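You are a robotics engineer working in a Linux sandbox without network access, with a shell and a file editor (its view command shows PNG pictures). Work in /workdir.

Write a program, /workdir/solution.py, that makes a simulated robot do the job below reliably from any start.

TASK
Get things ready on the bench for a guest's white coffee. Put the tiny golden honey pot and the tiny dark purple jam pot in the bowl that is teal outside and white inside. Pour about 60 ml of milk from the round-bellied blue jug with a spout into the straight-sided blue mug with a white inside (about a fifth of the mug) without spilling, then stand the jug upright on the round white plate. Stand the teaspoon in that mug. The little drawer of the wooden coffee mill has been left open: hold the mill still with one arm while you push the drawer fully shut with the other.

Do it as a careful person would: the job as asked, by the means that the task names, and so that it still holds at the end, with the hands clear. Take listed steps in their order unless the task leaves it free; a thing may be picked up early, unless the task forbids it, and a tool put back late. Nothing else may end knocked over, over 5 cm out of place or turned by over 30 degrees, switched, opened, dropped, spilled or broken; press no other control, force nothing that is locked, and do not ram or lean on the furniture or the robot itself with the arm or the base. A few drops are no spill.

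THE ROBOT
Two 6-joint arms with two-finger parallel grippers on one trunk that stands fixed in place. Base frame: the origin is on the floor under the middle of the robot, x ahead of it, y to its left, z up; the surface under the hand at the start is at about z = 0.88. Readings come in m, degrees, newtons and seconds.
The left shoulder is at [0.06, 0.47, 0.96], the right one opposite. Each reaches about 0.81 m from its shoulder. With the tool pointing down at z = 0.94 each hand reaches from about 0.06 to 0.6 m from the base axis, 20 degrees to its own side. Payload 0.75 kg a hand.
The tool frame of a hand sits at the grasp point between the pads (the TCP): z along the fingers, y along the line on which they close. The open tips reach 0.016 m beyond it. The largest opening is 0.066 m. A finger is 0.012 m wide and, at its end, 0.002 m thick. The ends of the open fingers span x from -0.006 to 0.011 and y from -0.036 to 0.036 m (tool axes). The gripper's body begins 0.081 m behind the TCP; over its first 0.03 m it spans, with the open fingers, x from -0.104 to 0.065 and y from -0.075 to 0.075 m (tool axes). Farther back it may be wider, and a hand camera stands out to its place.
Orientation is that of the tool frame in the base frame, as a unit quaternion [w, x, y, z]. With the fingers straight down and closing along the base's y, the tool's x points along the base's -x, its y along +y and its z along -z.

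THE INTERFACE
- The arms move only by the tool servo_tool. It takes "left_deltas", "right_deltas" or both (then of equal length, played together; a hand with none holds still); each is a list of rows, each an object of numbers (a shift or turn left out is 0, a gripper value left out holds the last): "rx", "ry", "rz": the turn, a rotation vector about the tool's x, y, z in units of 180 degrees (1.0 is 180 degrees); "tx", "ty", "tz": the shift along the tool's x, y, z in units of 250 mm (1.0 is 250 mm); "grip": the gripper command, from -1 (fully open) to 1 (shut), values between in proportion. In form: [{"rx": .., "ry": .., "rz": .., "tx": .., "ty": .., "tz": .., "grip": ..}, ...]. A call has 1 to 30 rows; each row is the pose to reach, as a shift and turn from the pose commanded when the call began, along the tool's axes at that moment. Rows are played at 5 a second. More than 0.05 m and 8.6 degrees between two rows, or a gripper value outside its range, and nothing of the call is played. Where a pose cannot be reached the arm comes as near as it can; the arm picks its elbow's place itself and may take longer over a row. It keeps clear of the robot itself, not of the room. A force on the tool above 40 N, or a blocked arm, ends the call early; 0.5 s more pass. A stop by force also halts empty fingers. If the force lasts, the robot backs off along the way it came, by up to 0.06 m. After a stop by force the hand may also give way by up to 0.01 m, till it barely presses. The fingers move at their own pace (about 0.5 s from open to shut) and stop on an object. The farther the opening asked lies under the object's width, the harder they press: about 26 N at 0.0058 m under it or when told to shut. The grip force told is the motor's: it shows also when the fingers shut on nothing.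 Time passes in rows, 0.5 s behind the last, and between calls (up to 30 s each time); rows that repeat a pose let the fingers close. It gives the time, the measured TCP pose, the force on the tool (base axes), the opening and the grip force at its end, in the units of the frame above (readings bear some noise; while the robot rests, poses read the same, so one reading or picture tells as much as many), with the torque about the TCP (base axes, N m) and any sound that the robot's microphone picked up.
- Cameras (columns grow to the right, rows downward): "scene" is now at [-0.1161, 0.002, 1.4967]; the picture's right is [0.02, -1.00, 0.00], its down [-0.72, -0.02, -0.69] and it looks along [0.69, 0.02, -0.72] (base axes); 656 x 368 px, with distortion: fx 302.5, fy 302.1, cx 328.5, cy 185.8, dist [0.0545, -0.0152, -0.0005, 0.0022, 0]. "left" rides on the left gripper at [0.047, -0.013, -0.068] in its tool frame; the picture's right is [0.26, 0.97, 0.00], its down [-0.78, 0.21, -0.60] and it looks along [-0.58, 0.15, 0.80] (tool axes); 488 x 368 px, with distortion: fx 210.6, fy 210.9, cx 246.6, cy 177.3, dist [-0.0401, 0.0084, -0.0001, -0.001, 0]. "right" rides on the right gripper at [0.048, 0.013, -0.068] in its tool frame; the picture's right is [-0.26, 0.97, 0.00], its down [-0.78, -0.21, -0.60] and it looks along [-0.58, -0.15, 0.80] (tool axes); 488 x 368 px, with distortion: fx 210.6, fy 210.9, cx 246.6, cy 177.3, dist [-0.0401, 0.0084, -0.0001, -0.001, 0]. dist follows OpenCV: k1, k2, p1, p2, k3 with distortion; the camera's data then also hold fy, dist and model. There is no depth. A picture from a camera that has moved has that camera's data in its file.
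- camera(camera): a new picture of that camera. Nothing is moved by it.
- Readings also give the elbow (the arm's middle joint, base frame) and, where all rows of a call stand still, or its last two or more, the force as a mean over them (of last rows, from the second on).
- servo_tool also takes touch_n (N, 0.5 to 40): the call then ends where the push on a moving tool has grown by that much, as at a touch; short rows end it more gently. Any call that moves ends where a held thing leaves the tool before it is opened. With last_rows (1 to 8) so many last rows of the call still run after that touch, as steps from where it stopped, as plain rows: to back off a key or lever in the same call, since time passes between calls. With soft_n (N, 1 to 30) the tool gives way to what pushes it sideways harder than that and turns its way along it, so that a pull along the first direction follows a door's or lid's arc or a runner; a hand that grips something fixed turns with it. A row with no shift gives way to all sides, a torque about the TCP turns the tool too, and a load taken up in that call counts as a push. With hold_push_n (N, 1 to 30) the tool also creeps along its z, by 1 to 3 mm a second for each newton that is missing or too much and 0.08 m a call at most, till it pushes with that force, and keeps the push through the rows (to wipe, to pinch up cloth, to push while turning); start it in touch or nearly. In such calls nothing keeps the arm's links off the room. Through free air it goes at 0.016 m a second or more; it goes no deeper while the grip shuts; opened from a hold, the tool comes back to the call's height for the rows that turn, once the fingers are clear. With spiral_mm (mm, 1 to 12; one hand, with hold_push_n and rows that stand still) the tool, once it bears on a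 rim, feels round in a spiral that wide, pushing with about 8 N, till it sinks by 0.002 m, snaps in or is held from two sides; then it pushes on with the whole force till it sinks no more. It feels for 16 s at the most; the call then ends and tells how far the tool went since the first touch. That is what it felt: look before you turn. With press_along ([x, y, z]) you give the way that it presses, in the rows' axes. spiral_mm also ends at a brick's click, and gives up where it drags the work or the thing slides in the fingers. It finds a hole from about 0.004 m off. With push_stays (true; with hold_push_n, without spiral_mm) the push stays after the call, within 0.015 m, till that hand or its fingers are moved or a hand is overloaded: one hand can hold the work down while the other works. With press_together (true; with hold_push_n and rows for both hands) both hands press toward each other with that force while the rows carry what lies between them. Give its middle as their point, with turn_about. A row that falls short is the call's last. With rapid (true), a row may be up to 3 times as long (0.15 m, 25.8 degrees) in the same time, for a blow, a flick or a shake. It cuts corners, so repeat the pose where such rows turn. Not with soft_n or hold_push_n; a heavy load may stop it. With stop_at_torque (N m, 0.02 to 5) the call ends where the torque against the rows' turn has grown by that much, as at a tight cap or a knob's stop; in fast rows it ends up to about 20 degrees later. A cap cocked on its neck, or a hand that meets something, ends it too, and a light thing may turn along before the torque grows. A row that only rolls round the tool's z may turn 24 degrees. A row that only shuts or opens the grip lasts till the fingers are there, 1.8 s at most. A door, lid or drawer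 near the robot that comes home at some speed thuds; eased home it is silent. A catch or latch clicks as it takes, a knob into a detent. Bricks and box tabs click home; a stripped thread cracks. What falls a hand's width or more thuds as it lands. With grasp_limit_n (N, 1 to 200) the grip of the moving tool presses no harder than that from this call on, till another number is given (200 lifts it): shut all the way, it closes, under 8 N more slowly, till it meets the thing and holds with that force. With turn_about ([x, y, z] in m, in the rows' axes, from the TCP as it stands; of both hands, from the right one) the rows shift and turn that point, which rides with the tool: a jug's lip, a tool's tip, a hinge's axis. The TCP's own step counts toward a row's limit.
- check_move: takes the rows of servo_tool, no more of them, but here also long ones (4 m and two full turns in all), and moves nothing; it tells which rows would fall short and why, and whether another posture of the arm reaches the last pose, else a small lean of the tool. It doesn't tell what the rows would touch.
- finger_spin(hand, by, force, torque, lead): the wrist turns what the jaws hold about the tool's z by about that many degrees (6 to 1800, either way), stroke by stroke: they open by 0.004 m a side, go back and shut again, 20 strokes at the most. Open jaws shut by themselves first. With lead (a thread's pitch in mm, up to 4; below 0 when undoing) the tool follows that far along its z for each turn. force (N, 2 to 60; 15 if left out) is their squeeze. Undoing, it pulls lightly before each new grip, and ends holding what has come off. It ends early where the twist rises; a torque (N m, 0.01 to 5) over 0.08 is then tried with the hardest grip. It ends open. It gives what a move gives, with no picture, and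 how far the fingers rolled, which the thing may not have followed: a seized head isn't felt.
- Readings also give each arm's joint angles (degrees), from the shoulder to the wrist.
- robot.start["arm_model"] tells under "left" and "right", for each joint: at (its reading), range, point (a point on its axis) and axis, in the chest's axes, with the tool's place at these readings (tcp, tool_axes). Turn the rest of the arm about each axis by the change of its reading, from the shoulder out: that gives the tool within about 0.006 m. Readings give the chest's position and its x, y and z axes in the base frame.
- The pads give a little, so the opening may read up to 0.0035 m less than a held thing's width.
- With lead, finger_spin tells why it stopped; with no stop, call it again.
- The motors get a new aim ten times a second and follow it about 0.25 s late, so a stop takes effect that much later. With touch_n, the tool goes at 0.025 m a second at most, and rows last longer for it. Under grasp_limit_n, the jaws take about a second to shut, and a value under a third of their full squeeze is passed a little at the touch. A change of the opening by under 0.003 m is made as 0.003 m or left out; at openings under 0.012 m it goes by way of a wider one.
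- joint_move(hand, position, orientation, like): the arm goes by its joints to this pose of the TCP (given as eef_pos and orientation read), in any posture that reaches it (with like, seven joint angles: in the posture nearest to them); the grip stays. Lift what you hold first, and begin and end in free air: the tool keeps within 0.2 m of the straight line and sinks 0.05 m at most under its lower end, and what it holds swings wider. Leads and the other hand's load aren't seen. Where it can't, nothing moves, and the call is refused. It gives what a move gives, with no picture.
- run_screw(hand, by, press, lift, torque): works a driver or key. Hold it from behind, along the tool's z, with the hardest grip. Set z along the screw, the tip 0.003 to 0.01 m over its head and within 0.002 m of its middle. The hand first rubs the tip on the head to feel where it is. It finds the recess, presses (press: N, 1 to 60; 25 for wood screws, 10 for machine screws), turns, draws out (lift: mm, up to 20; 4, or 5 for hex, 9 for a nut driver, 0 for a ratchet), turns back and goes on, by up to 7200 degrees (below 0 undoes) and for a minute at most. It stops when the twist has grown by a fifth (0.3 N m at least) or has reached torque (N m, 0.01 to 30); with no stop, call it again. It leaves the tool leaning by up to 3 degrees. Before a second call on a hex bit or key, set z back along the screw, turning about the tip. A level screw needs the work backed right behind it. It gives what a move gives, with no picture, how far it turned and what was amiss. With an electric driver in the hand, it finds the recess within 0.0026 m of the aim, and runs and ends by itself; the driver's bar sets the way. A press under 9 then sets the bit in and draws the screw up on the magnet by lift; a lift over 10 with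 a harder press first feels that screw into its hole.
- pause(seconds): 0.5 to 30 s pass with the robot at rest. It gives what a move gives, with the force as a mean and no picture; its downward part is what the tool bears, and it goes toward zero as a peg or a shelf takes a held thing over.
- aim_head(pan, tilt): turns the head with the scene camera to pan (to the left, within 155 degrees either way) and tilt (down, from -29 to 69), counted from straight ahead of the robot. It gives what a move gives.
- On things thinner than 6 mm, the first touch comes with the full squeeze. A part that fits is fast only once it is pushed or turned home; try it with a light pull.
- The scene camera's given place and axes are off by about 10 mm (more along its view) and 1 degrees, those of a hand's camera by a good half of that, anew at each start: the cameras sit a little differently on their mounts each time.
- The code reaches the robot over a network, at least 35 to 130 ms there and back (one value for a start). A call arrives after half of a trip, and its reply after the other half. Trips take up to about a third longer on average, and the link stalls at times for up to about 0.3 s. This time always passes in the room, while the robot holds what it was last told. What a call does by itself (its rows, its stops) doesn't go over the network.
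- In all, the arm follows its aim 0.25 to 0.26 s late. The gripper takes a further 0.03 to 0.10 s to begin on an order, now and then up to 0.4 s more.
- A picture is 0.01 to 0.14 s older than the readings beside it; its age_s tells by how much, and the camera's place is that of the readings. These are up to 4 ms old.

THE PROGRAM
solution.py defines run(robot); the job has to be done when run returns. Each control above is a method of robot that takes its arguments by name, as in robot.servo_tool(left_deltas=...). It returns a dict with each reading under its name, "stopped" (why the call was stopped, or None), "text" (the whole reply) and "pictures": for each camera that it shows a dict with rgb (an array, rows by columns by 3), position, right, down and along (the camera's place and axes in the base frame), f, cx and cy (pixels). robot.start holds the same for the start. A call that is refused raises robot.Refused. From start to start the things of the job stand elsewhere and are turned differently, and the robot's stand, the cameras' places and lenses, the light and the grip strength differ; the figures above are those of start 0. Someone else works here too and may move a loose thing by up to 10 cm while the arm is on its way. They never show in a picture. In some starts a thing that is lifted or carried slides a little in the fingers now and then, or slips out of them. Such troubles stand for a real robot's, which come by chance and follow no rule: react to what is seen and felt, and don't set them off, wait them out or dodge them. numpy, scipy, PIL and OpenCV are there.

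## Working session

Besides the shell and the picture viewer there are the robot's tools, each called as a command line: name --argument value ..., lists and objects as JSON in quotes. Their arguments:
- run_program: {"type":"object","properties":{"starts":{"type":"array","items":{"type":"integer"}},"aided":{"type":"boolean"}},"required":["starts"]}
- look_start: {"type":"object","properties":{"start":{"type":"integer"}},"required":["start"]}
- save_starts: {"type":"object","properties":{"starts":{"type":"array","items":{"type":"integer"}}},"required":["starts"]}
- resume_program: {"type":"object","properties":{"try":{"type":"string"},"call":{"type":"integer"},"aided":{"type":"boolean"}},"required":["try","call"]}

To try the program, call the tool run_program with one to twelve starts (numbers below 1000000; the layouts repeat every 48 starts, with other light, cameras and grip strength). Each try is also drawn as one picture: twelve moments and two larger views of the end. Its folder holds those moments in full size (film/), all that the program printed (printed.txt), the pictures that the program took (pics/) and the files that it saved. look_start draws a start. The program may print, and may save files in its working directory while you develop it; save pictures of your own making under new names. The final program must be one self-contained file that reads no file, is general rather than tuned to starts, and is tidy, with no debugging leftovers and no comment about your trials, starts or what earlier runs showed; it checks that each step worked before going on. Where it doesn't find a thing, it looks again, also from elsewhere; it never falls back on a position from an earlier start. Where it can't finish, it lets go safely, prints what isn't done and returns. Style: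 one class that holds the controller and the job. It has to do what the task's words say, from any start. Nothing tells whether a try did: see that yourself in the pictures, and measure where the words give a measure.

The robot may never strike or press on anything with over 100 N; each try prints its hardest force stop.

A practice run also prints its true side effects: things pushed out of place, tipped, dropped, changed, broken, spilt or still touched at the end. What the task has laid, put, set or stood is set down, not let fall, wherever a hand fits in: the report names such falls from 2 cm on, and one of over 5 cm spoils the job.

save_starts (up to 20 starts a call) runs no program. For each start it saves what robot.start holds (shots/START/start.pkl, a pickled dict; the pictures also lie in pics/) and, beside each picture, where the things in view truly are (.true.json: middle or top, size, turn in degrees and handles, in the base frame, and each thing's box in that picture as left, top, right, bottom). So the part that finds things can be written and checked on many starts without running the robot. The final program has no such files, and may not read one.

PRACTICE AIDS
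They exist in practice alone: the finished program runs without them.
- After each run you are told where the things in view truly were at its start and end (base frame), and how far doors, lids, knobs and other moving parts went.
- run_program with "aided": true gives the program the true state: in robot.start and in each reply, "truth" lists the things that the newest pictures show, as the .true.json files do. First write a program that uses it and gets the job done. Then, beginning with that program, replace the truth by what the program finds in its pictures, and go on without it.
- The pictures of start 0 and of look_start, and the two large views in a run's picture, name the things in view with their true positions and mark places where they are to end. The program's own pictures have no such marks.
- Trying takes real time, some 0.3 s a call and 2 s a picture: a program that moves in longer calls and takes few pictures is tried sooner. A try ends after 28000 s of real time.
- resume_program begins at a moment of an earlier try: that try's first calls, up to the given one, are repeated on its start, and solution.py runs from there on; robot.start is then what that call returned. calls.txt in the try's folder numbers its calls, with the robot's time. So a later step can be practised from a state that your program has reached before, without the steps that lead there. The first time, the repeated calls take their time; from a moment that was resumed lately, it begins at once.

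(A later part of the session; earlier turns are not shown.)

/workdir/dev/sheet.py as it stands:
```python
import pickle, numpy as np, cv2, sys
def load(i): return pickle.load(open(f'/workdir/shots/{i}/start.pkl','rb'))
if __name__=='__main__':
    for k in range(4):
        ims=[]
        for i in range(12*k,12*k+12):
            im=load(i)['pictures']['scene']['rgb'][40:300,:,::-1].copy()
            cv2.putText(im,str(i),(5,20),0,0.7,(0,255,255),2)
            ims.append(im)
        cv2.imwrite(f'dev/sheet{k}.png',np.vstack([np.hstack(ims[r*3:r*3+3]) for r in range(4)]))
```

View /workdir/dev/sheet0.png

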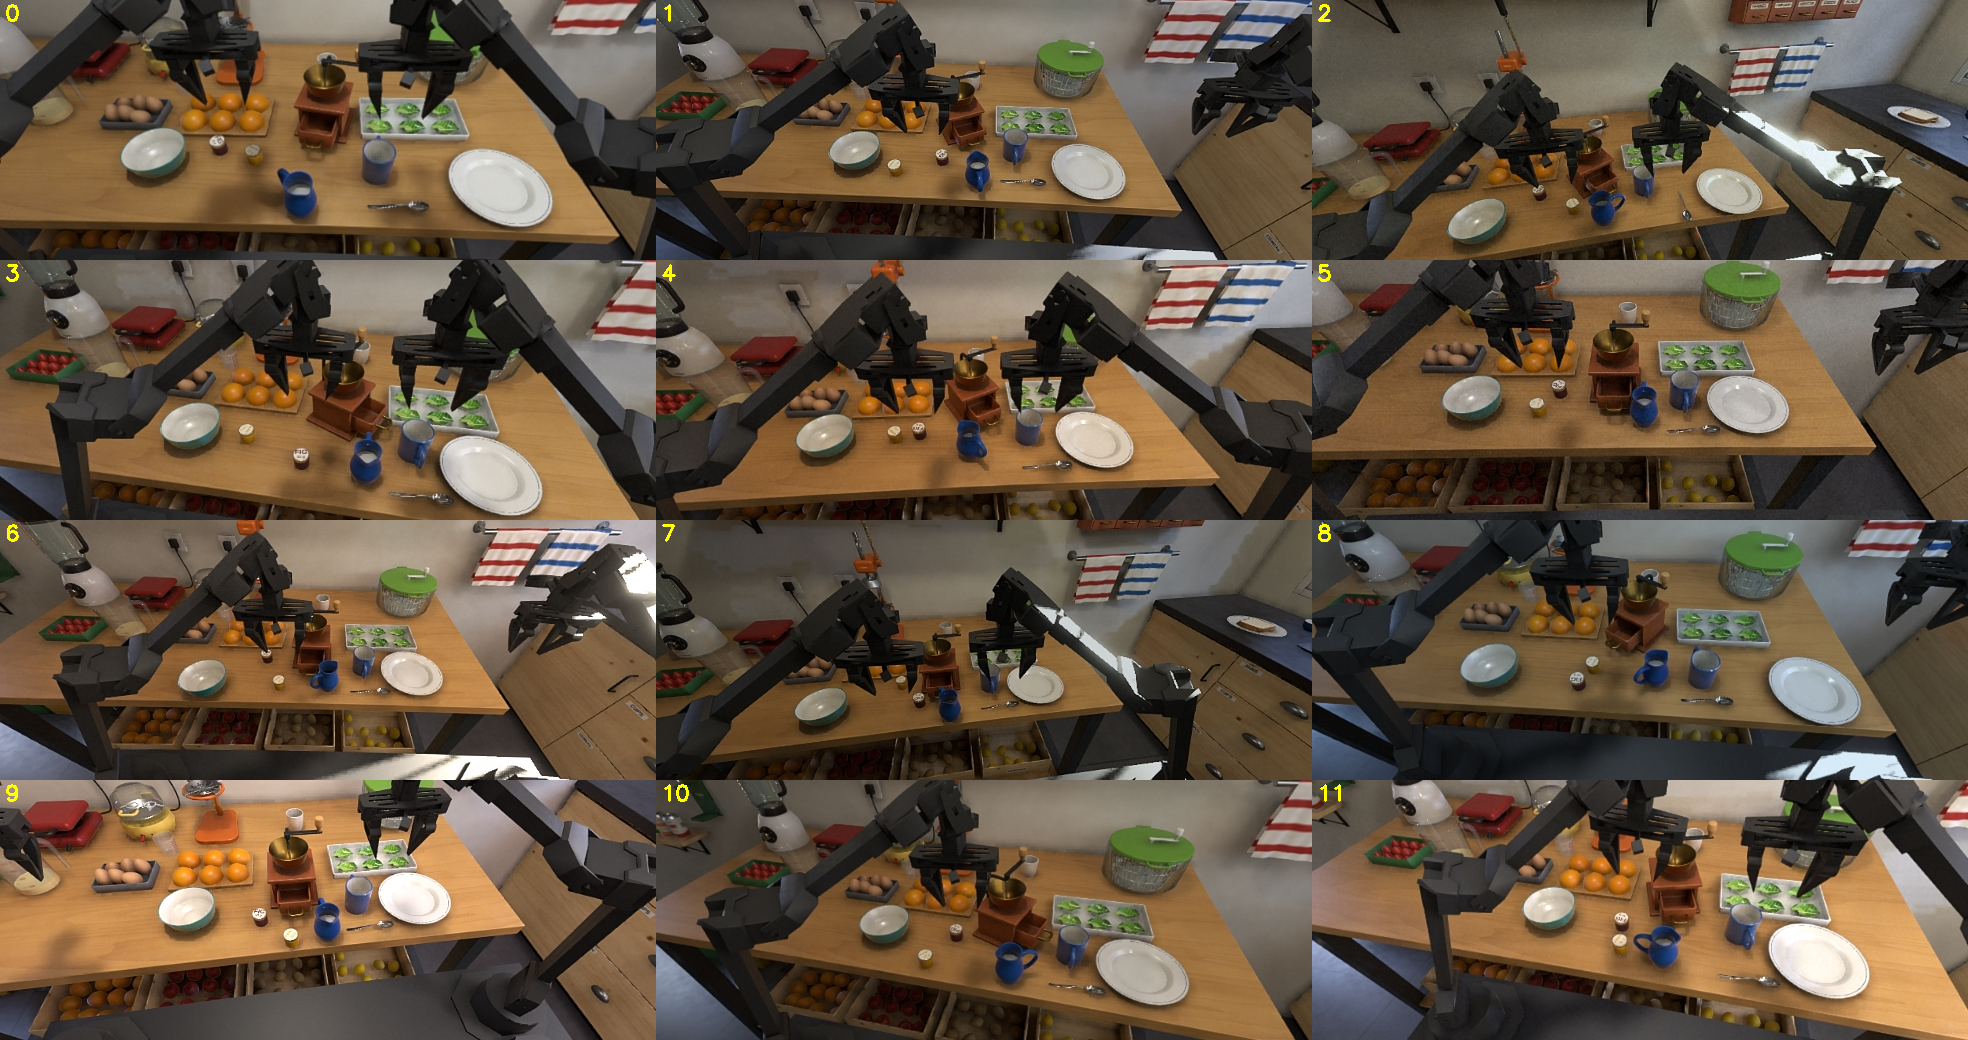

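View /workdir/dev/sheet1.png

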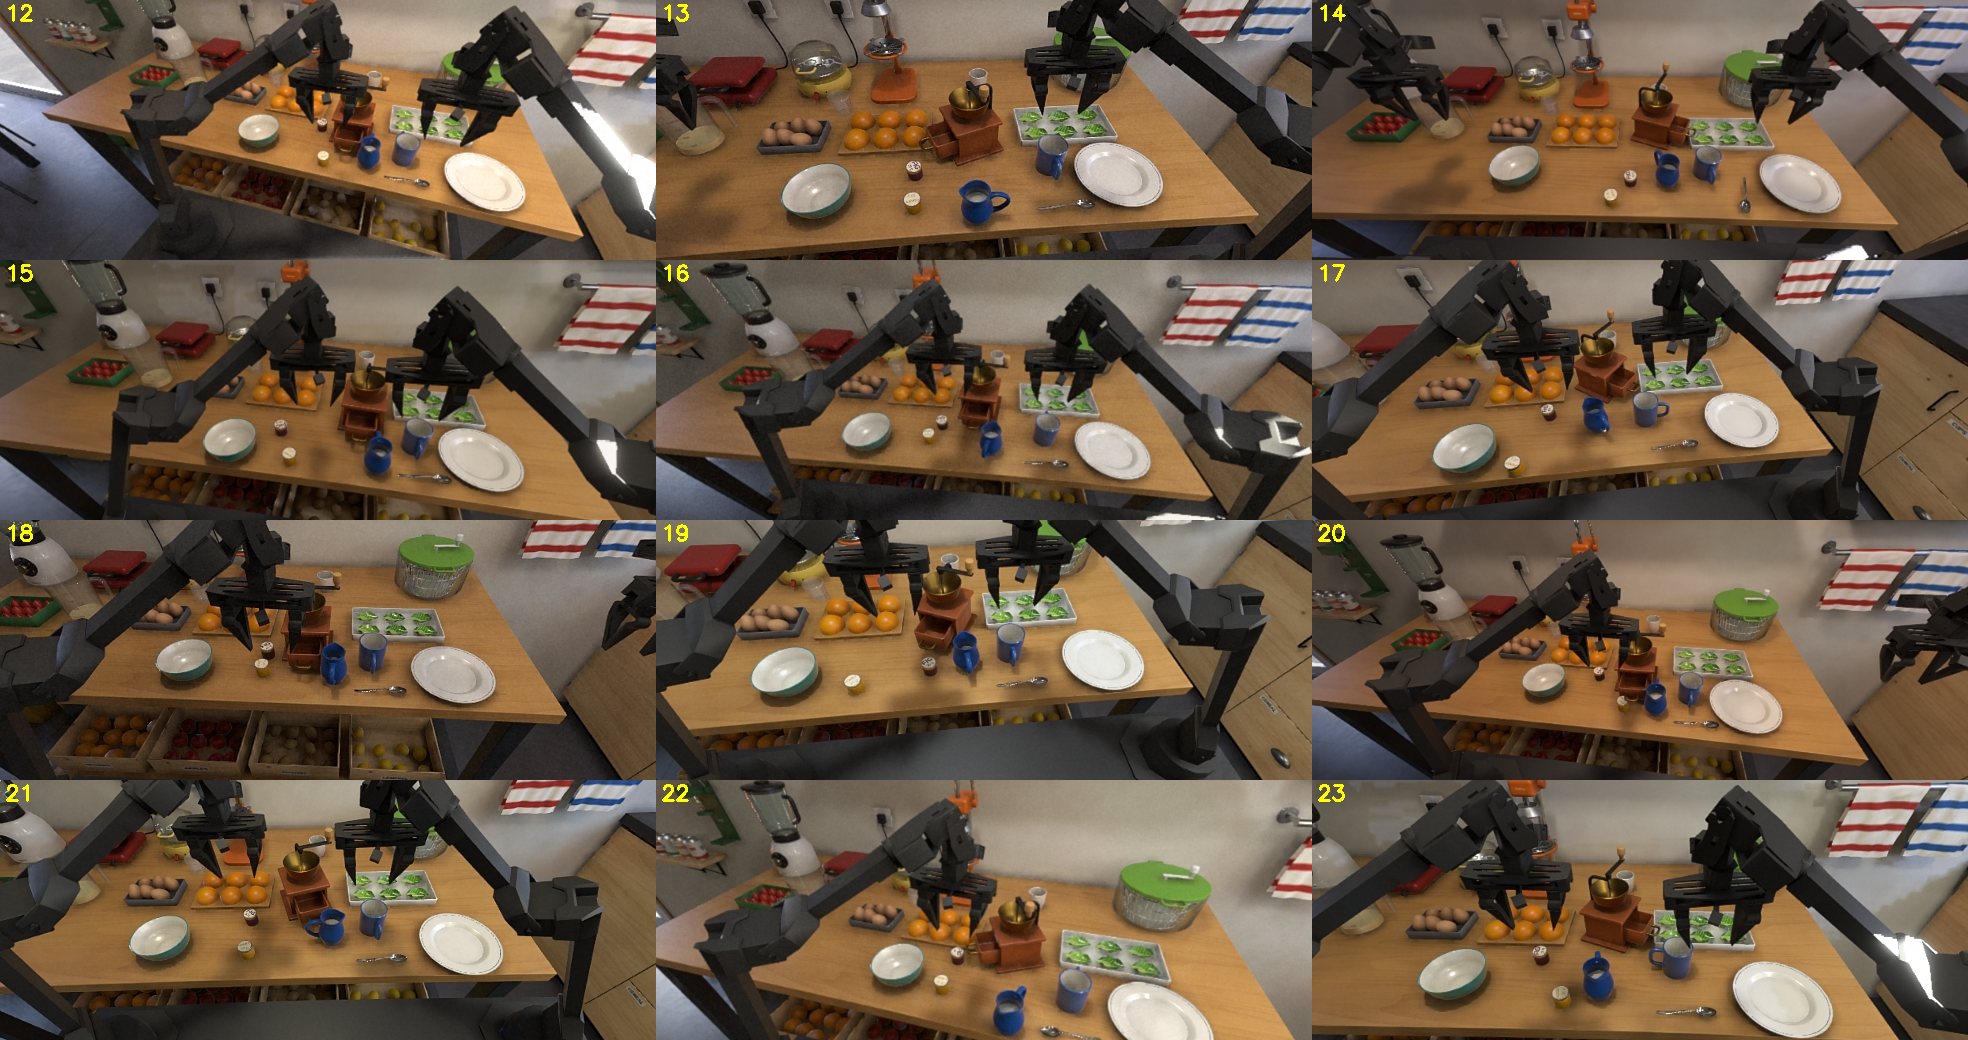

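View /workdir/dev/sheet2.png

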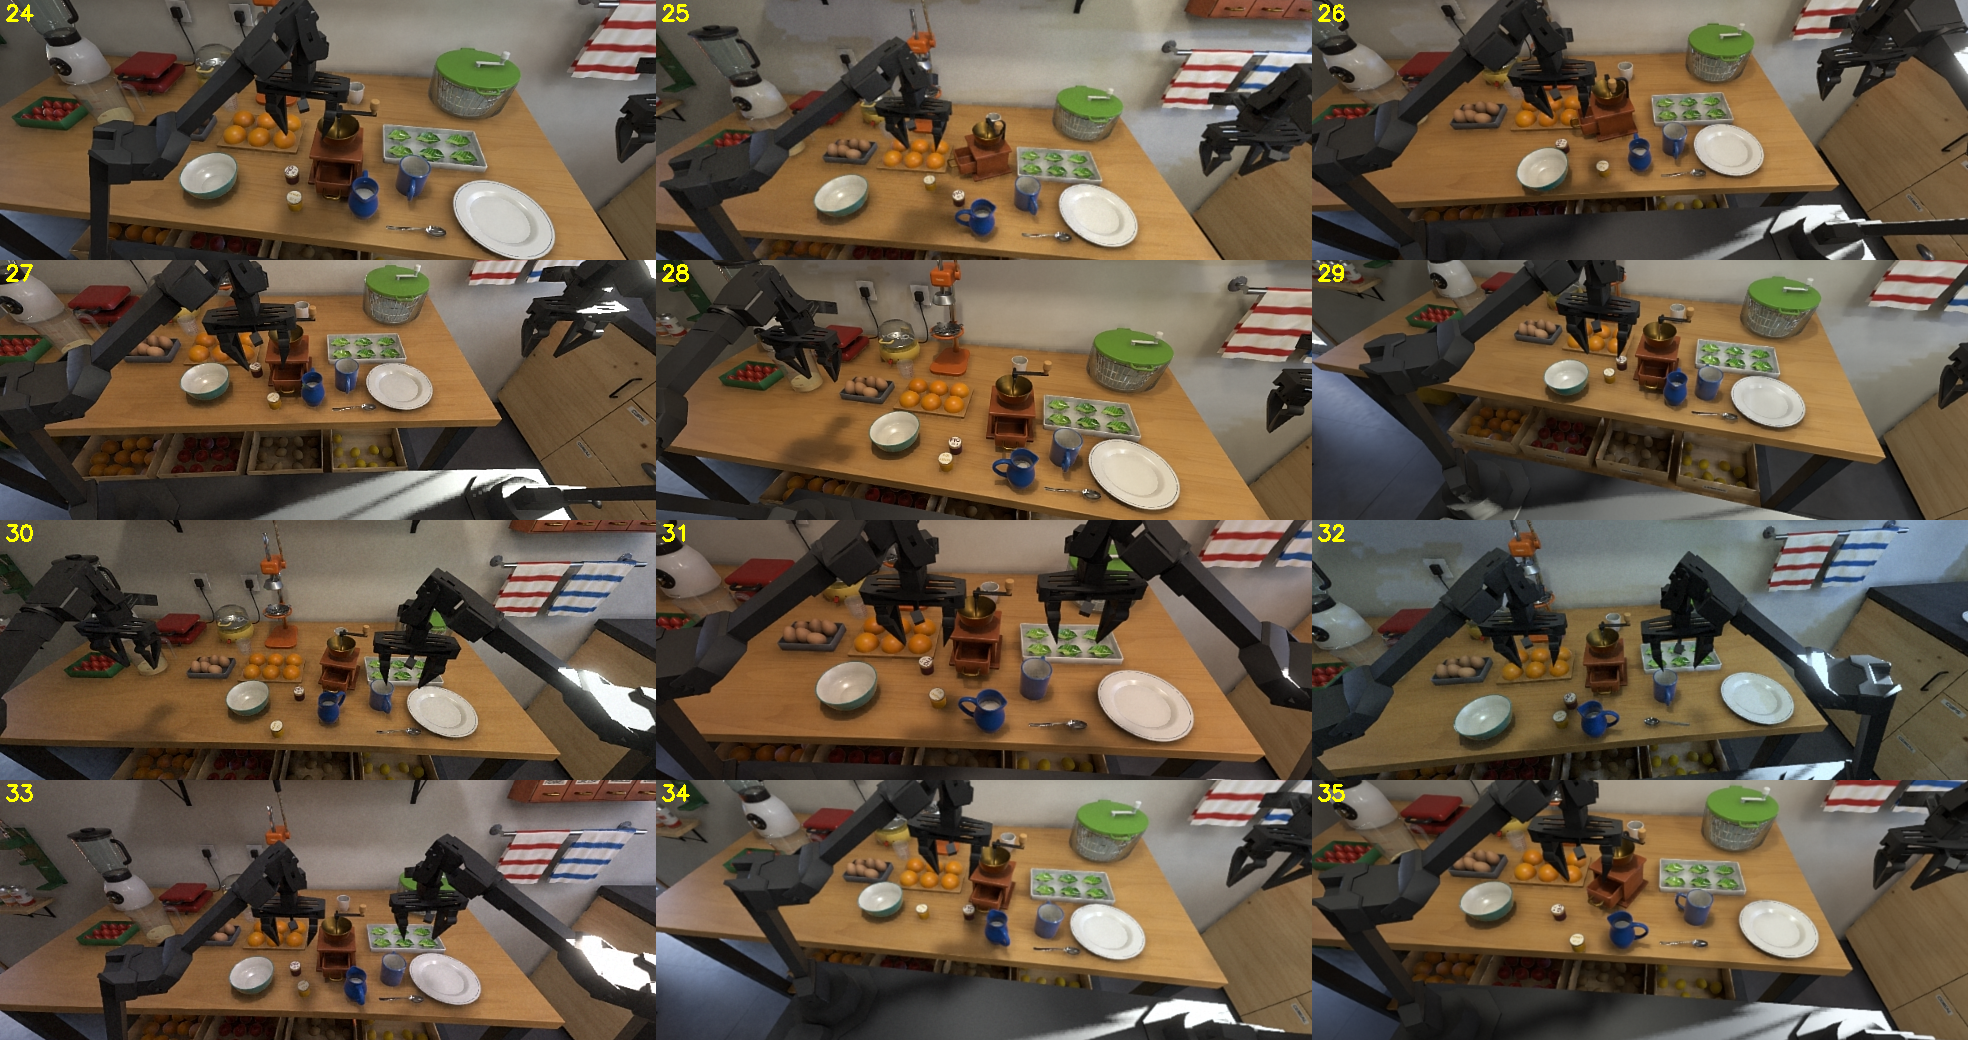

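```bash
cd /workdir; python3 - <<'E'
import sys; sys.path.insert(0,'dev')
from sheet import *
np.set_printoptions(precision=3,suppress=True,linewidth=200)
for i in range(0,60,2):
    s=load(i); p=s['pictures']['scene']; l=s['pictures']['left']
    print(i,p['position'],p['f'],p['rgb'].shape,s['head pan, tilt'],s['left_eef_pos'],s['right_eef_pos'],l['f'],s['chest position'], s['left_width'])
E
```

```text
0 [-0.116  0.002  1.497] 302.5 (368, 656, 3) [1.3, 46.0] [0.302, 0.1851, 1.1752] [0.2713, -0.1037, 1.1744] 210.6 [-0.0001, 0.0, 0.9601] 0.0659
2 [-0.109 -0.019  1.514] 232.1 (368, 656, 3) [-11.3, 36.0] [0.2708, 0.1052, 1.1745] [0.2548, -0.1394, 1.1751] 210.6 [0.0001, 0.0, 0.9599] 0.066
4 [-0.113 -0.006  1.502] 257.8 (368, 656, 3) [-3.4, 42.8] [0.2671, 0.1133, 1.1751] [0.2612, -0.1275, 1.1745] 210.6 [-0.0001, 0.0, 0.9598] 0.066
6 [-0.115  0.001  1.498] 225.7 (368, 656, 3) [0.6, 45.0] [0.2698, 0.1079, 1.1742] [0.3006, -0.47, 1.1581] 210.6 [0.0, 0.0, 0.9599] 0.0659
8 [-0.121  0.007  1.49 ] 250.9 (368, 656, 3) [4.3, 50.3] [0.2614, 0.127, 1.1743] [0.3007, -0.4701, 1.1583] 210.6 [-0.0001, -0.0001, 0.96] 0.066
10 [-0.114  0.021  1.503] 289.3 (368, 656, 3) [12.5, 41.9] [0.308, 0.177, 1.1745] [0.3003, -0.4702, 1.158] 210.6 [-0.0002, -0.0001, 0.96] 0.0659
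12 [-0.119  0.024  1.496] 233.3 (368, 656, 3) [15.2, 46.2] [0.2597, 0.1293, 1.1748] [0.2696, -0.1073, 1.1748] 210.6 [0.0001, -0.0001, 0.9601] 0.0659
14 [-0.115  0.002  1.498] 238.1 (368, 656, 3) [0.9, 45.0] [0.3004, 0.4703, 1.1726] [0.3058, -0.2858, 1.1759] 210.6 [-0.0001, -0.0, 0.96] 0.066
16 [-0.114  0.009  1.501] 223.8 (368, 656, 3) [5.6, 43.5] [0.2637, 0.1222, 1.1744] [0.2661, -0.1164, 1.1741] 210.6 [-0.0002, 0.0, 0.96] 0.0659
18 [-0.113  0.005  1.502] 293.4 (368, 656, 3) [3.0, 42.6] [0.2628, 0.1233, 1.175] [0.3007, -0.4703, 1.1582] 210.6 [0.0001, -0.0001, 0.9602] 0.066
20 [-0.112  0.012  1.504] 223.0 (368, 656, 3) [7.3, 41.4] [0.2542, 0.1413, 1.1743] [0.3003, -0.47, 1.1585] 210.6 [0.0001, -0.0, 0.9601] 0.066
22 [-0.112  0.026  1.51 ] 283.9 (368, 656, 3) [15.2, 38.0] [0.2967, 0.194, 1.1751] [0.301, -0.4698, 1.1582] 210.6 [0.0, 0.0002, 0.9599] 0.066
24 [-0.114  0.011  1.501] 280.8 (368, 656, 3) [6.5, 43.5] [0.2722, 0.1001, 1.1746] [0.3005, -0.4699, 1.1582] 210.6 [0.0001, -0.0001, 0.9599] 0.0661
26 [-0.12  -0.005  1.491] 235.1 (368, 656, 3) [-3.1, 50.0] [0.2547, 0.1399, 1.1754] [0.3004, -0.4703, 1.158] 210.6 [-0.0, -0.0, 0.96] 0.0661
28 [-0.113  0.017  1.505] 254.7 (368, 656, 3) [9.9, 41.0] [0.3005, 0.4701, 1.158] [0.3001, -0.4698, 1.1584] 210.6 [0.0, 0.0001, 0.9599] 0.066
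30 [-0.11   0.004  1.508] 220.4 (368, 656, 3) [2.2, 39.5] [0.3009, 0.47, 1.1737] [0.2524, -0.1427, 1.1748] 210.6 [0.0001, -0.0, 0.96] 0.0661
32 [-0.112 -0.01   1.504] 247.7 (368, 656, 3) [-5.9, 41.3] [0.3026, 0.1837, 1.1753] [0.2646, -0.1179, 1.1745] 210.6 [-0.0, -0.0, 0.9603] 0.066
34 [-0.124  0.009  1.486] 221.3 (368, 656, 3) [6.1, 53.0] [0.2581, 0.1328, 1.1752] [0.3002, -0.4704, 1.1582] 210.6 [-0.0001, -0.0, 0.9601] 0.066
36 [-0.115 -0.014  1.5  ] 235.1 (368, 656, 3) [-8.5, 44.1] [0.2646, 0.1196, 1.175] [0.2578, -0.1329, 1.1754] 210.6 [0.0, 0.0, 0.96] 0.0659
38 [-0.108  0.011  1.514] 262.2 (368, 656, 3) [6.5, 35.7] [0.2573, 0.1342, 1.1744] [0.3005, -0.4704, 1.1585] 210.6 [0.0001, -0.0001, 0.9601] 0.066
40 [-0.121 -0.005  1.49 ] 296.6 (368, 656, 3) [-3.3, 50.5] [0.272, 0.102, 1.1743] [0.2731, -0.099, 1.1747] 210.6 [0.0, -0.0002, 0.9599] 0.066
42 [-0.11  -0.001  1.508] 273.5 (368, 656, 3) [-0.5, 39.5] [0.3055, 0.181, 1.1746] [0.2714, -0.1041, 1.1739] 210.6 [0.0001, 0.0001, 0.9601] 0.066
44 [-0.121  0.023  1.494] 303.6 (368, 656, 3) [14.9, 48.1] [0.2557, 0.1384, 1.1747] [0.3005, -0.4704, 1.1586] 210.6 [0.0001, -0.0001, 0.96] 0.066
46 [-0.118  0.009  1.495] 272.1 (368, 656, 3) [5.6, 47.4] [0.2615, 0.127, 1.1742] [0.2741, -0.0963, 1.1735] 210.6 [-0.0001, 0.0, 0.96] 0.066
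48 [-0.116 -0.005  1.497] 291.1 (368, 656, 3) [-2.9, 45.6] [0.2539, 0.1407, 1.1752] [0.3007, -0.4703, 1.1581] 210.6 [-0.0001, -0.0001, 0.96] 0.066
50 [-0.108 -0.004  1.512] 283.7 (368, 656, 3) [-2.4, 36.6] [0.2693, 0.109, 1.1742] [0.3072, -0.177, 1.175] 210.6 [0.0002, -0.0001, 0.96] 0.066
52 [-0.115 -0.     1.498] 253.0 (368, 656, 3) [-0.2, 45.0] [0.3002, 0.47, 1.1708] [0.2683, -0.1111, 1.1743] 210.6 [0.0001, -0.0, 0.9599] 0.066
54 [-0.119  0.017  1.495] 268.4 (368, 656, 3) [10.9, 47.2] [0.269, 0.1094, 1.1741] [0.2652, -0.1188, 1.1746] 210.6 [0.0, -0.0002, 0.9601] 0.066
56 [-0.109 -0.005  1.51 ] 288.0 (368, 656, 3) [-3.0, 38.0] [0.2677, 0.1135, 1.1743] [0.2671, -0.1133, 1.1746] 210.6 [0.0002, 0.0002, 0.9599] 0.066
58 [-0.111  0.032  1.517] 236.6 (368, 656, 3) [18.3, 33.9] [0.2577, 0.1351, 1.1746] [0.3003, -0.47, 1.1579] 210.6 [-0.0002, -0.0001, 0.96] 0.0659
```

```bash
cd /workdir; cat > dev/kin.py <<'E'
import numpy as np
from scipy.spatial.transform import Rotation as Rot
def unit(v):
    v=np.asarray(v,float); return v/np.linalg.norm(v)
def q2R(q): return Rot.from_quat([q[1],q[2],q[3],q[0]]).as_matrix()
def R2q(R):
    x,y,z,w=Rot.from_matrix(R).as_quat(); return [float(w),float(x),float(y),float(z)]
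def tool(az,tilt,roll=0):
    """tool leaning by tilt from straight down so that it points toward azimuth az"""
    R=np.diag([-1.,1,-1])
    return Rot.from_euler('ZY',[az,-tilt],degrees=True).as_matrix()@R@Rot.from_euler('z',roll,degrees=True).as_matrix()
E
cat dev/kin.py > solution.py; cat >> solution.py <<'E'
import time, pickle
def run(robot):
    print([a for a in dir(robot) if not a.startswith('__')])
    print(robot.start['truth'])
    log=[]
    def show(tag,r):
        print('==',tag,list(r.keys()),list(r.get('pictures',{}).keys())); print(r['text'][:1500]); log.append((tag,r)); return r
    show('head',robot.aim_head(pan=0,tilt=46))
    show('jm',robot.joint_move(hand='left',position=[0.3,0.47,1.16],orientation=R2q(tool(0,0))))
    show('jm',robot.joint_move(hand='right',position=[0.3,-0.47,1.16],orientation=R2q(tool(0,0))))
    show('cam',robot.camera(camera='scene'))
    r=show('servo',robot.servo_tool(right_deltas=[{'tz':0.04*i} for i in range(1,6)]))
    print(r.get('truth'))
    show('check',robot.check_move(right_deltas=[{'tx':-1.0*i} for i in range(1,4)]))
    show('pause',robot.pause(seconds=1))
    for p,az,tilt in [([0.24,-0.02,1.06],60,10),([0.22,-0.02,0.98],60,45),([0.25,0.03,1.05],60,0),([0.27,-0.2,0.97],60,0),([0.33,-0.17,1.04],45,0),([0.40,-0.06,1.05],45,45)]:
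        try:
            robot.joint_move(hand='right',position=[p[0],p[1],1.13],orientation=R2q(tool(az,tilt)))
            r=robot.joint_move(hand='right',position=p,orientation=R2q(tool(az,tilt)))
            print(p,R2q(tool(az,tilt)),r['right_eef_pos'],r['right_orientation'],r['right_joint angles'],r['time'])
            log.append(('cam',robot.camera(camera='right')))
            robot.joint_move(hand='right',position=[p[0],p[1],1.13],orientation=R2q(tool(az,tilt)))
        except robot.Refused as e: print('refused',e)
    pickle.dump(log,open('log.pkl','wb'))
E
```

```text
(no output)
```

run_program --starts '[0]' --aided true

```text
start 0: the program ran to its end; ended at 30 s after 28 calls; force stops 0; side effects: none; picture: runs/004_start0/film.png
truly, at the start (base frame, m): small honey pot middle [0.404, 0.206, 0.9], turned -120.0 degrees; bowl top [0.385, 0.44, 0.887], turned 82.0 degrees; small jam pot middle [0.434, 0.305, 0.9], turned -142.0 degrees; milk jug middle [0.275, 0.084, 0.93], turned 44.0 degrees; blue mug middle [0.385, -0.109, 0.924], turned -5.0 degrees; plate top [0.333, -0.389, 0.885], turned 92.0 degrees; coffee mill middle [0.553, 0.026, 0.978], turned -101.0 degrees; coffee mill drawer middle [0.484, 0.04, 0.921], slid to 0.06 (shut 0.0, open 0.075); teaspoon middle [0.27, -0.15, 0.887], turned -90.0 degrees; mug top [0.366, -0.107, 0.886], turned -5.0 degrees; coffee mill crank middle [0.541, -0.033, 1.101], turned to 0.0 degrees (shut 0.0, open 360.0); orange half middle [0.531, 0.238, 0.912], turned 8.0 degrees; orange half middle [0.529, 0.321, 0.912], turned -67.0 degrees; lettuce leaf middle [0.527, -0.128, 0.894], turned -92.0 degrees; teal breakfast bowl middle [0.385, 0.44, 0.911], turned 82.0 degrees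; lettuce leaf middle [0.528, -0.22, 0.894], turned -89.0 degrees
truly, at the end (base frame, m): small honey pot middle [0.404, 0.206, 0.9], turned -120.0 degrees; bowl top [0.385, 0.44, 0.887], turned 82.0 degrees; small jam pot middle [0.434, 0.305, 0.9], turned -142.0 degrees; milk jug middle [0.275, 0.084, 0.93], turned 44.0 degrees; blue mug middle [0.385, -0.109, 0.924], turned -5.0 degrees; plate top [0.333, -0.389, 0.885], turned 92.0 degrees; coffee mill middle [0.553, 0.026, 0.978], turned -101.0 degrees; coffee mill drawer middle [0.484, 0.04, 0.921], slid to 0.06 (shut 0.0, open 0.075); teaspoon middle [0.27, -0.15, 0.887], turned -90.0 degrees; mug top [0.366, -0.107, 0.886], turned -5.0 degrees; coffee mill crank middle [0.541, -0.033, 1.101], turned to 0.0 degrees (shut 0.0, open 360.0); lettuce leaf middle [0.527, -0.128, 0.894], turned -92.0 degrees; teal breakfast bowl middle [0.385, 0.44, 0.911], turned 82.0 degrees; lettuce leaf middle [0.528, -0.22, 0.894], turned -89.0 degrees; lettuce leaf middle [0.602, -0.128, 0.892], turned -82.0 degrees; tray of washed lettuce middle [0.565, -0.22, 0.892], turned -90.0 degrees
truly, parts that move: coffee mill drawer slides from 0 (shut) to 75 (open) mm: 60 at the start, 60 to 60 on the way, 60 at the end; coffee mill crank turns from 0 (shut) to 360 (open) degrees: 0 at the start, 0 to 0 on the way, 0 at the end
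text', 'right hand would fall short', 'truth', 'pictures'] []
right hand would fall short: row 2, 3 (row 2: joint 5 at its end (1 is at the shoulder); short by 0.243 m and 0.0 degrees; no clear posture reaches the last pose from here)
== pause ['stopped', 'text', 'time', 'left_eef_pos', 'left_orientation', 'left_ft_force', 'left_mean force', 'left_wrist_torque', 'left_width', 'left_gripper_force', 'left_joint angles', 'left_elbow', 'right_eef_pos', 'right_orientation', 'right_ft_force', 'right_mean force', 'right_wrist_torque', 'right_width', 'right_gripper_force', 'right_joint angles', 'right_elbow', 'chest position', 'chest axes', 'head pan, tilt', 'truth', 'pictures'] []
time: 8.1
left_eef_pos: [0.3036, 0.4694, 1.154]
left_orientation: [-0.015, -0.002, 1.0, 0.0]
left_ft_force: [9.9, -1.8, 5.8]
left_mean force: [9.39, -0.68, 7.16]
left_wrist_torque: [-0.04, 0.3, 0.01]
left_width: 0.0659
left_gripper_force: 0.0
left_joint angles: [0.1, -18.1, 0.0, 90.6, 0.0, 109.2, 0.2]
left_elbow: [0.0238, 0.4701, 1.2641]
right_eef_pos: [0.3031, -0.4698, 1.1044]
right_orientation: [-0.012, 0.0, 1.0, 0.0]
right_ft_force: [9.8, -0.5, 6.8]
right_mean force: [10.41, -0.56, 7.51]
right_wrist_torque: [0.12, 0.37, 0.01]
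right_width: 0.0659
right_gripper_force: 0.1
right_joint angles: [0.0, -20.5, 0.0, 102.4, 0.0, 99.6, 0.0]
right_elbow: [0.011, -0.47, 1.2619]
chest position: [-0.0001, 0.0, 0.9601]
chest axes: [[1.0, 0.0, 0.0], [0.0, 1.0, 0.0], [0.0, 0.0, 1.0]]
head pan, tilt: [0.1, 46.0]
[0.24, -0.02, 1.06] [0.07547908730517333, -0.4980973490458727, 0.862729915662821, 0.04357787137382908] [0.2416, -0.0171, 1.0399] [0.057, -0.499, 0.864, 0.029] [68.8, 21.2, 0.0, 65.0, -1.5, 86.7, 8.8] 11.7
[0.22, -0.02, 0.98] [0.3314135740355918, -0.4619397662556433, 0.8001031451912655, 0.19134171618254486] [0.2211, -0.0208, 0.9791] [0.328, -0.46, 0.804, 0.186] [74.7, 2.6, 0.0, 114.1, -28.7, 22.5, 37.6] 16.1
refused it found no way there; nothing moved
[0.27, -0.2, 0.97] [0.0, -0.4999999999999999, 0.8660254037844386, 0.0] [0.2699, -0.2003, 0.9703] [-0.001, -0.501, 0.866, -0.003] [52.3, -0.6, 0.0, 108.1, -0.3, 72.8, -7.8] 20.8
[0.33, -0.17, 1.04] [0.0, -0.3826834323650898, 0.9238795325112867, 0.0] [0.3315, -0.1681, 1.026] [-0.018, -0.383, 0.923, -0.01] [48.1, 10.8, 0.0, 82.6, -0.2, 88.9, 3.0] 24.6
[0.4, -0.06, 1.05] [0.35355339059327373, -0.35355339059327373, 0.8535533905932737, 0.1464466094067262] [0.4011, -0.0599, 1.04] [0.343, -0.355, 0.858, 0.14] [52.2, 8.6, 0.0, 93.5, -9.0, 35.0, 12.5] 28.8
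```

```bash
cd /workdir; ls -R runs/004_start0; cat runs/004_start0/calls.txt | head -40; grep -v '^left_\|^chest\|^head' runs/004_start0/printed.txt | cut -c1-900 | head -90
```

```text
runs/004_start0:
calls.txt
film
film.png
log.pkl
pics
printed.txt
solution.py

runs/004_start0/film:
00_0s.png
01_5s.png
02_5s.png
03_10s.png
04_10s.png
05_16s.png
06_16s.png
07_22s.png
08_22s.png
09_28s.png
10_28s.png
11_30s.png

runs/004_start0/pics:
000_left.json
000_left.png
000_right.json
000_right.png
000_scene.json
000_scene.png
004_scene.json
004_scene.png
011_right.json
011_right.png
016_right.json
016_right.png
021_right.json
021_right.png
026_right.json
026_right.png
031_right.json
031_right.png
1 1.1 s aim_head
2 2.8 s joint_move
3 4.8 s joint_move
4 4.9 s camera
5 6.5 s servo_tool
6 6.5 s check_move
7 8.1 s pause
8 10.5 s joint_move
9 11.7 s joint_move
10 11.7 s camera
11 12.9 s joint_move
12 14.8 s joint_move
13 16.1 s joint_move
14 16.1 s camera
15 17.4 s joint_move
16 19.4 s joint_move
17 20.8 s joint_move
18 20.9 s camera
19 22.3 s joint_move
20 23.4 s joint_move
21 24.6 s joint_move
22 24.6 s camera
23 25.9 s joint_move
24 27.7 s joint_move
25 28.8 s joint_move
26 28.9 s camera
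27 30.0 s joint_move
['Refused', '_answer', '_n', 'start']
[{'name': 'small honey pot', 'centre': [0.404, 0.206, 0.9], 'size': [0.041, 0.041, 0.041], 'yaw': -120.0, 'tilt': 0, 'foot_top_z': [0.88, 0.921]}, {'name': 'bowl', 'top': [0.385, 0.44, 0.887], 'size': [0.061, 0.061], 'yaw': 82.0}, {'name': 'small jam pot', 'centre': [0.434, 0.305, 0.9], 'size': [0.041, 0.041, 0.041], 'yaw': -142.0, 'tilt': 0, 'foot_top_z': [0.88, 0.921]}, {'name': 'milk jug', 'centre': [0.275, 0.084, 0.93], 'size': [0.115, 0.075, 0.1], 'yaw': 44.0, 'tilt': 0, 'foot_top_z': [0.88, 0.98], 'handles': [[0.314, 0.12, 0.944]]}, {'name': 'blue mug', 'centre': [0.385, -0.109, 0.924], 'size': [0.115, 0.076, 0.088], 'yaw': -5.0, 'tilt': 0, 'foot_top_z': [0.88, 0.968], 'handles': [[0.435, -0.113, 0.93]]}, {'name': 'plate', 'top': [0.333, -0.389, 0.885], 'size': [0.106, 0.106], 'yaw': 92.0}, {'name': 'coffee mill', 'centre': [0.553, 0.026, 0.978], 'size': [0.15, 0.15, 0.196], 'yaw':
== head ['stopped', 'text', 'time', 'left_eef_pos', 'left_orientation', 'left_ft_force', 'left_wrist_torque', 'left_width', 'left_gripper_force', 'left_joint angles', 'left_elbow', 'right_eef_pos', 'right_orientation', 'right_ft_force', 'right_wrist_torque', 'right_width', 'right_gripper_force', 'right_joint angles', 'right_elbow', 'chest position', 'chest axes', 'head pan, tilt', 'truth', 'pictures'] []
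time: 1.1
right_eef_pos: [0.2713, -0.1037, 1.1744]
right_orientation: [-0.003, -0.001, 1.0, -0.005]
right_ft_force: [2.6, 3.9, 4.2]
right_wrist_torque: [0.0, -0.06, -0.03]
right_width: 0.0659
right_gripper_force: 0.0
right_joint angles: [60.1, 23.1, 0.0, 34.3, -0.1, 123.3, 59.9]
right_elbow: [0.1459, -0.3199, 1.2121]
== jm ['stopped', 'text', 'time', 'left_eef_pos', 'left_orientation', 'left_ft_force', 'left_wrist_torque', 'left_width', 'left_gripper_force', 'left_joint angles', 'left_elbow', 'right_eef_pos', 'right_orientation', 'right_ft_force', 'right_wrist_torque', 'right_width', 'right_gripper_force', 'right_joint angles', 'right_elbow', 'chest position', 'chest axes', 'head pan, tilt', 'truth', 'pictures'] []
time: 2.8
right_eef_pos: [0.2712, -0.1037, 1.1743]
right_orientation: [-0.003, -0.001, 1.0, -0.006]
right_ft_force: [2.1, 4.0, 2.4]
right_wrist_torque: [-0.03, -0.04, 0.0]
right_width: 0.0659
right_gripper_force: 0.1
right_joint angles: [60.1, 23.1, 0.0, 34.3, 0.0, 123.3, 59.9]
right_elbow: [0.1459, -0.3199, 1.2121]
== jm ['stopped', 'text', 'time', 'left_eef_pos', 'left_orientation', 'left_ft_force', 'left_wrist_torque', 'left_width', 'left_gripper_force', 'left_joint angles', 'left_elbow', 'right_eef_pos', 'right_orientation', 'right_ft_force', 'right_wrist_torque', 'right_width', 'right_gripper_force', 'right_joint angles', 'right_elbow', 'chest position', 'chest axes', 'head pan, tilt', 'truth', 'pictures'] []
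time: 4.8
right_eef_pos: [0.304, -0.4685, 1.155]
right_orientation: [-0.012, -0.001, 1.0, 0.0]
right_ft_force: [10.5, 0.5, 9.3]
right_wrist_torque: [0.09, 0.38, 0.0]
right_width: 0.0659
right_gripper_force: 0.0
right_joint angles: [0.3, -18.2, 0.0, 90.5, 0.0, 109.1, 0.2]
right_elbow: [0.0231, -0.4701, 1.2639]
== cam ['stopped', 'text', 'taken', 'truth', 'pictures'] ['scene']
taken
== servo ['stopped', 'text', 'time', 'left_eef_pos', 'left_orientation', 'left_ft_force', 'left_wrist_torque', 'left_width', 'left_gripper_force', 'left_joint angles', 'left_elbow', 'right_eef_pos', 'right_orientation', 'right_ft_force', 'right_wrist_torque', 'right_width', 'right_gripper_force', 'right_joint angles', 'right_elbow', "right joints allow a turn about the tool's z of", 'chest position', 'chest axes', 'head pan, tilt', 'truth', 'pictures'] []
time: 6.5
right_eef_pos: [0.3032, -0.4698, 1.1049]
right_orientation: [-0.012, 0.0, 1.0, 0.0]
right_ft_force: [10.5, -1.0, 7.2]
right_wrist_torque: [0.07, 0.39, 0.0]
right_width: 0.0659
right_gripper_force: 0.1
right_joint angles: [0.0, -20.4, 0.0, 102.2, 0.0, 99.7, 0.0]
right_elbow: [0.011, -0.47, 1.2619]
right joints allow a turn about the tool's z of: [170.0, -170.0]
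[{'name': 'small honey pot', 'centre': [0.404, 0.206, 0.9], 'size': [0.041, 0.041, 0.041], 'yaw': -120.0, 'tilt': 0, 'foot_top_z': [0.88, 0.921]}, {'name': 'bowl', 'top': [0.385, 0.44, 0.887], 'size': [0.061, 0.061], 'yaw': 82.0}, {'name': 'small jam pot', 'centre': [0.434, 0.305, 0.9], 'size': [0.041, 0.041, 0.041], 'yaw': -142.0, 'tilt': 0, 'foot_top_z': [0.88, 0.921]}, {'name': 'milk jug', 'centre': [0.275, 0.084, 0.93], 'size': [0.115, 0.075, 0.1], 'yaw': 44.0, 'tilt': 0, 'foot_top_z': [0.88, 0.98], 'handles': [[0.314, 0.12, 0.944]]}, {'name': 'blue mug', 'centre': [0.385, -0.109, 0.924], 'size': [0.115, 0.076, 0.088], 'yaw': -5.0, 'tilt': 0, 'foot_top_z': [0.88, 0.968], 'handles': [[0.435, -0.113, 0.93]]}, {'name': 'plate', 'top': [0.333, -0.389, 0.885], 'size': [0.106, 0.106], 'yaw': 92.0}, {'name': 'coffee mill', 'centre': [0.553, 0.026, 0.978], 'size': [0.15, 0.15, 0.196], 'yaw':
== check ['stopped', 'text', 'right hand would fall short', 'truth', 'pictures'] []
right hand would fall short: row 2, 3 (row 2: joint 5 at its end (1 is at the shoulder); short by 0.243 m and 0.0 degrees; no clear posture reaches the last pose from here)
== pause ['stopped', 'text', 'time', 'left_eef_pos', 'left_orientation', 'left_ft_force', 'left_mean force', 'left_wrist_torque', 'left_width', 'left_gripper_force', 'left_joint angles', 'left_elbow', 'right_eef_pos', 'right_orientation', 'right_ft_force', 'right_mean force', 'right_wrist_torque', 'right_width', 'right_gripper_force', 'right_joint angles', 'right_elbow', 'chest position', 'chest axes', 'head pan, tilt', 'truth', 'pictures'] []
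time: 8.1
right_eef_pos: [0.3031, -0.4698, 1.1044]
right_orientation: [-0.012, 0.0, 1.0, 0.0]
right_ft_force: [9.8, -0.5, 6.8]
right_mean force: [10.41, -0.56, 7.51]
right_wrist_torque: [0.12, 0.37, 0.01]
right_width: 0.0659
right_gripper_force: 0.1
right_joint angles: [0.0, -20.5, 0.0, 102.4, 0.0, 99.6, 0.0]
right_elbow: [0.011, -0.47, 1.2619]
[0.24, -0.02, 1.06] [0.07547908730517333, -0.4980973490458727, 0.862729915662821, 0.04357787137382908] [0.2416, -0.0171, 1.0399] [0.057, -0.499, 0.864, 0.029] [68.8, 21.2, 0.0, 65.0, -1.5, 86.7, 8.8] 11.7
[0.22, -0.02, 0.98] [0.3314135740355918, -0.4619397662556433, 0.8001031451912655, 0.19134171618254486] [0.2211, -0.0208, 0.9791] [0.328, -0.46, 0.804, 0.186] [74.7, 2.6, 0.0, 114.1, -28.7, 22.5, 37.6] 16.1
refused it found no way there; nothing moved
[0.27, -0.2, 0.97] [0.0, -0.4999999999999999, 0.8660254037844386, 0.0] [0.2699, -0.2003, 0.9703] [-0.001, -0.501, 0.866, -0.003] [52.3, -0.6, 0.0, 108.1, -0.3, 72.8, -7.8] 20.8
[0.33, -0.17, 1.04] [0.0, -0.3826834323650898, 0.9238795325112867, 0.0] [0.3315, -0.1681, 1.026] [-0.018, -0.383, 0.923, -0.01] [48.1, 10.8, 0.0, 82.6, -0.2, 88.9, 3.0] 24.6
[0.4, -0.06, 1.05] [0.35355339059327373, -0.35355339059327373, 0.8535533905932737, 0.1464466094067262] [0.4011, -0.0599, 1.04] [0.343, -0.355, 0.858, 0.14] [52.2, 8.6, 0.0, 93.5, -9.0, 35.0, 12.5] 28.8
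```

```bash
cd /workdir; cat > dev/m.py <<'E'
import sys,cv2,numpy as np
# usage: m.py out cols scale files...
out,cols,sc=sys.argv[1],int(sys.argv[2]),float(sys.argv[3])
ims=[]
for f in sys.argv[4:]:
    im=cv2.imread(f); im=cv2.resize(im,None,fx=sc,fy=sc,interpolation=cv2.INTER_CUBIC if sc>1 else cv2.INTER_AREA)
    cv2.putText(im,f.split('/')[-1][:-4],(4,14),0,0.5,(0,255,255),1); ims.append(im)
H=max(i.shape[0] for i in ims);W=max(i.shape[1] for i in ims)
ims=[np.pad(i,((0,H-i.shape[0]),(0,W-i.shape[1]),(0,0))) for i in ims]
while len(ims)%cols: ims.append(np.zeros_like(ims[0]))
cv2.imwrite(out,np.vstack([np.hstack(ims[r:r+cols]) for r in range(0,len(ims),cols)]))
E
cd runs/004_start0/pics; python3 ../../../dev/m.py /workdir/dev/v.png 2 1.6 011_right.png 016_right.png 021_right.png 031_right.png
```

```text
(no output)
```

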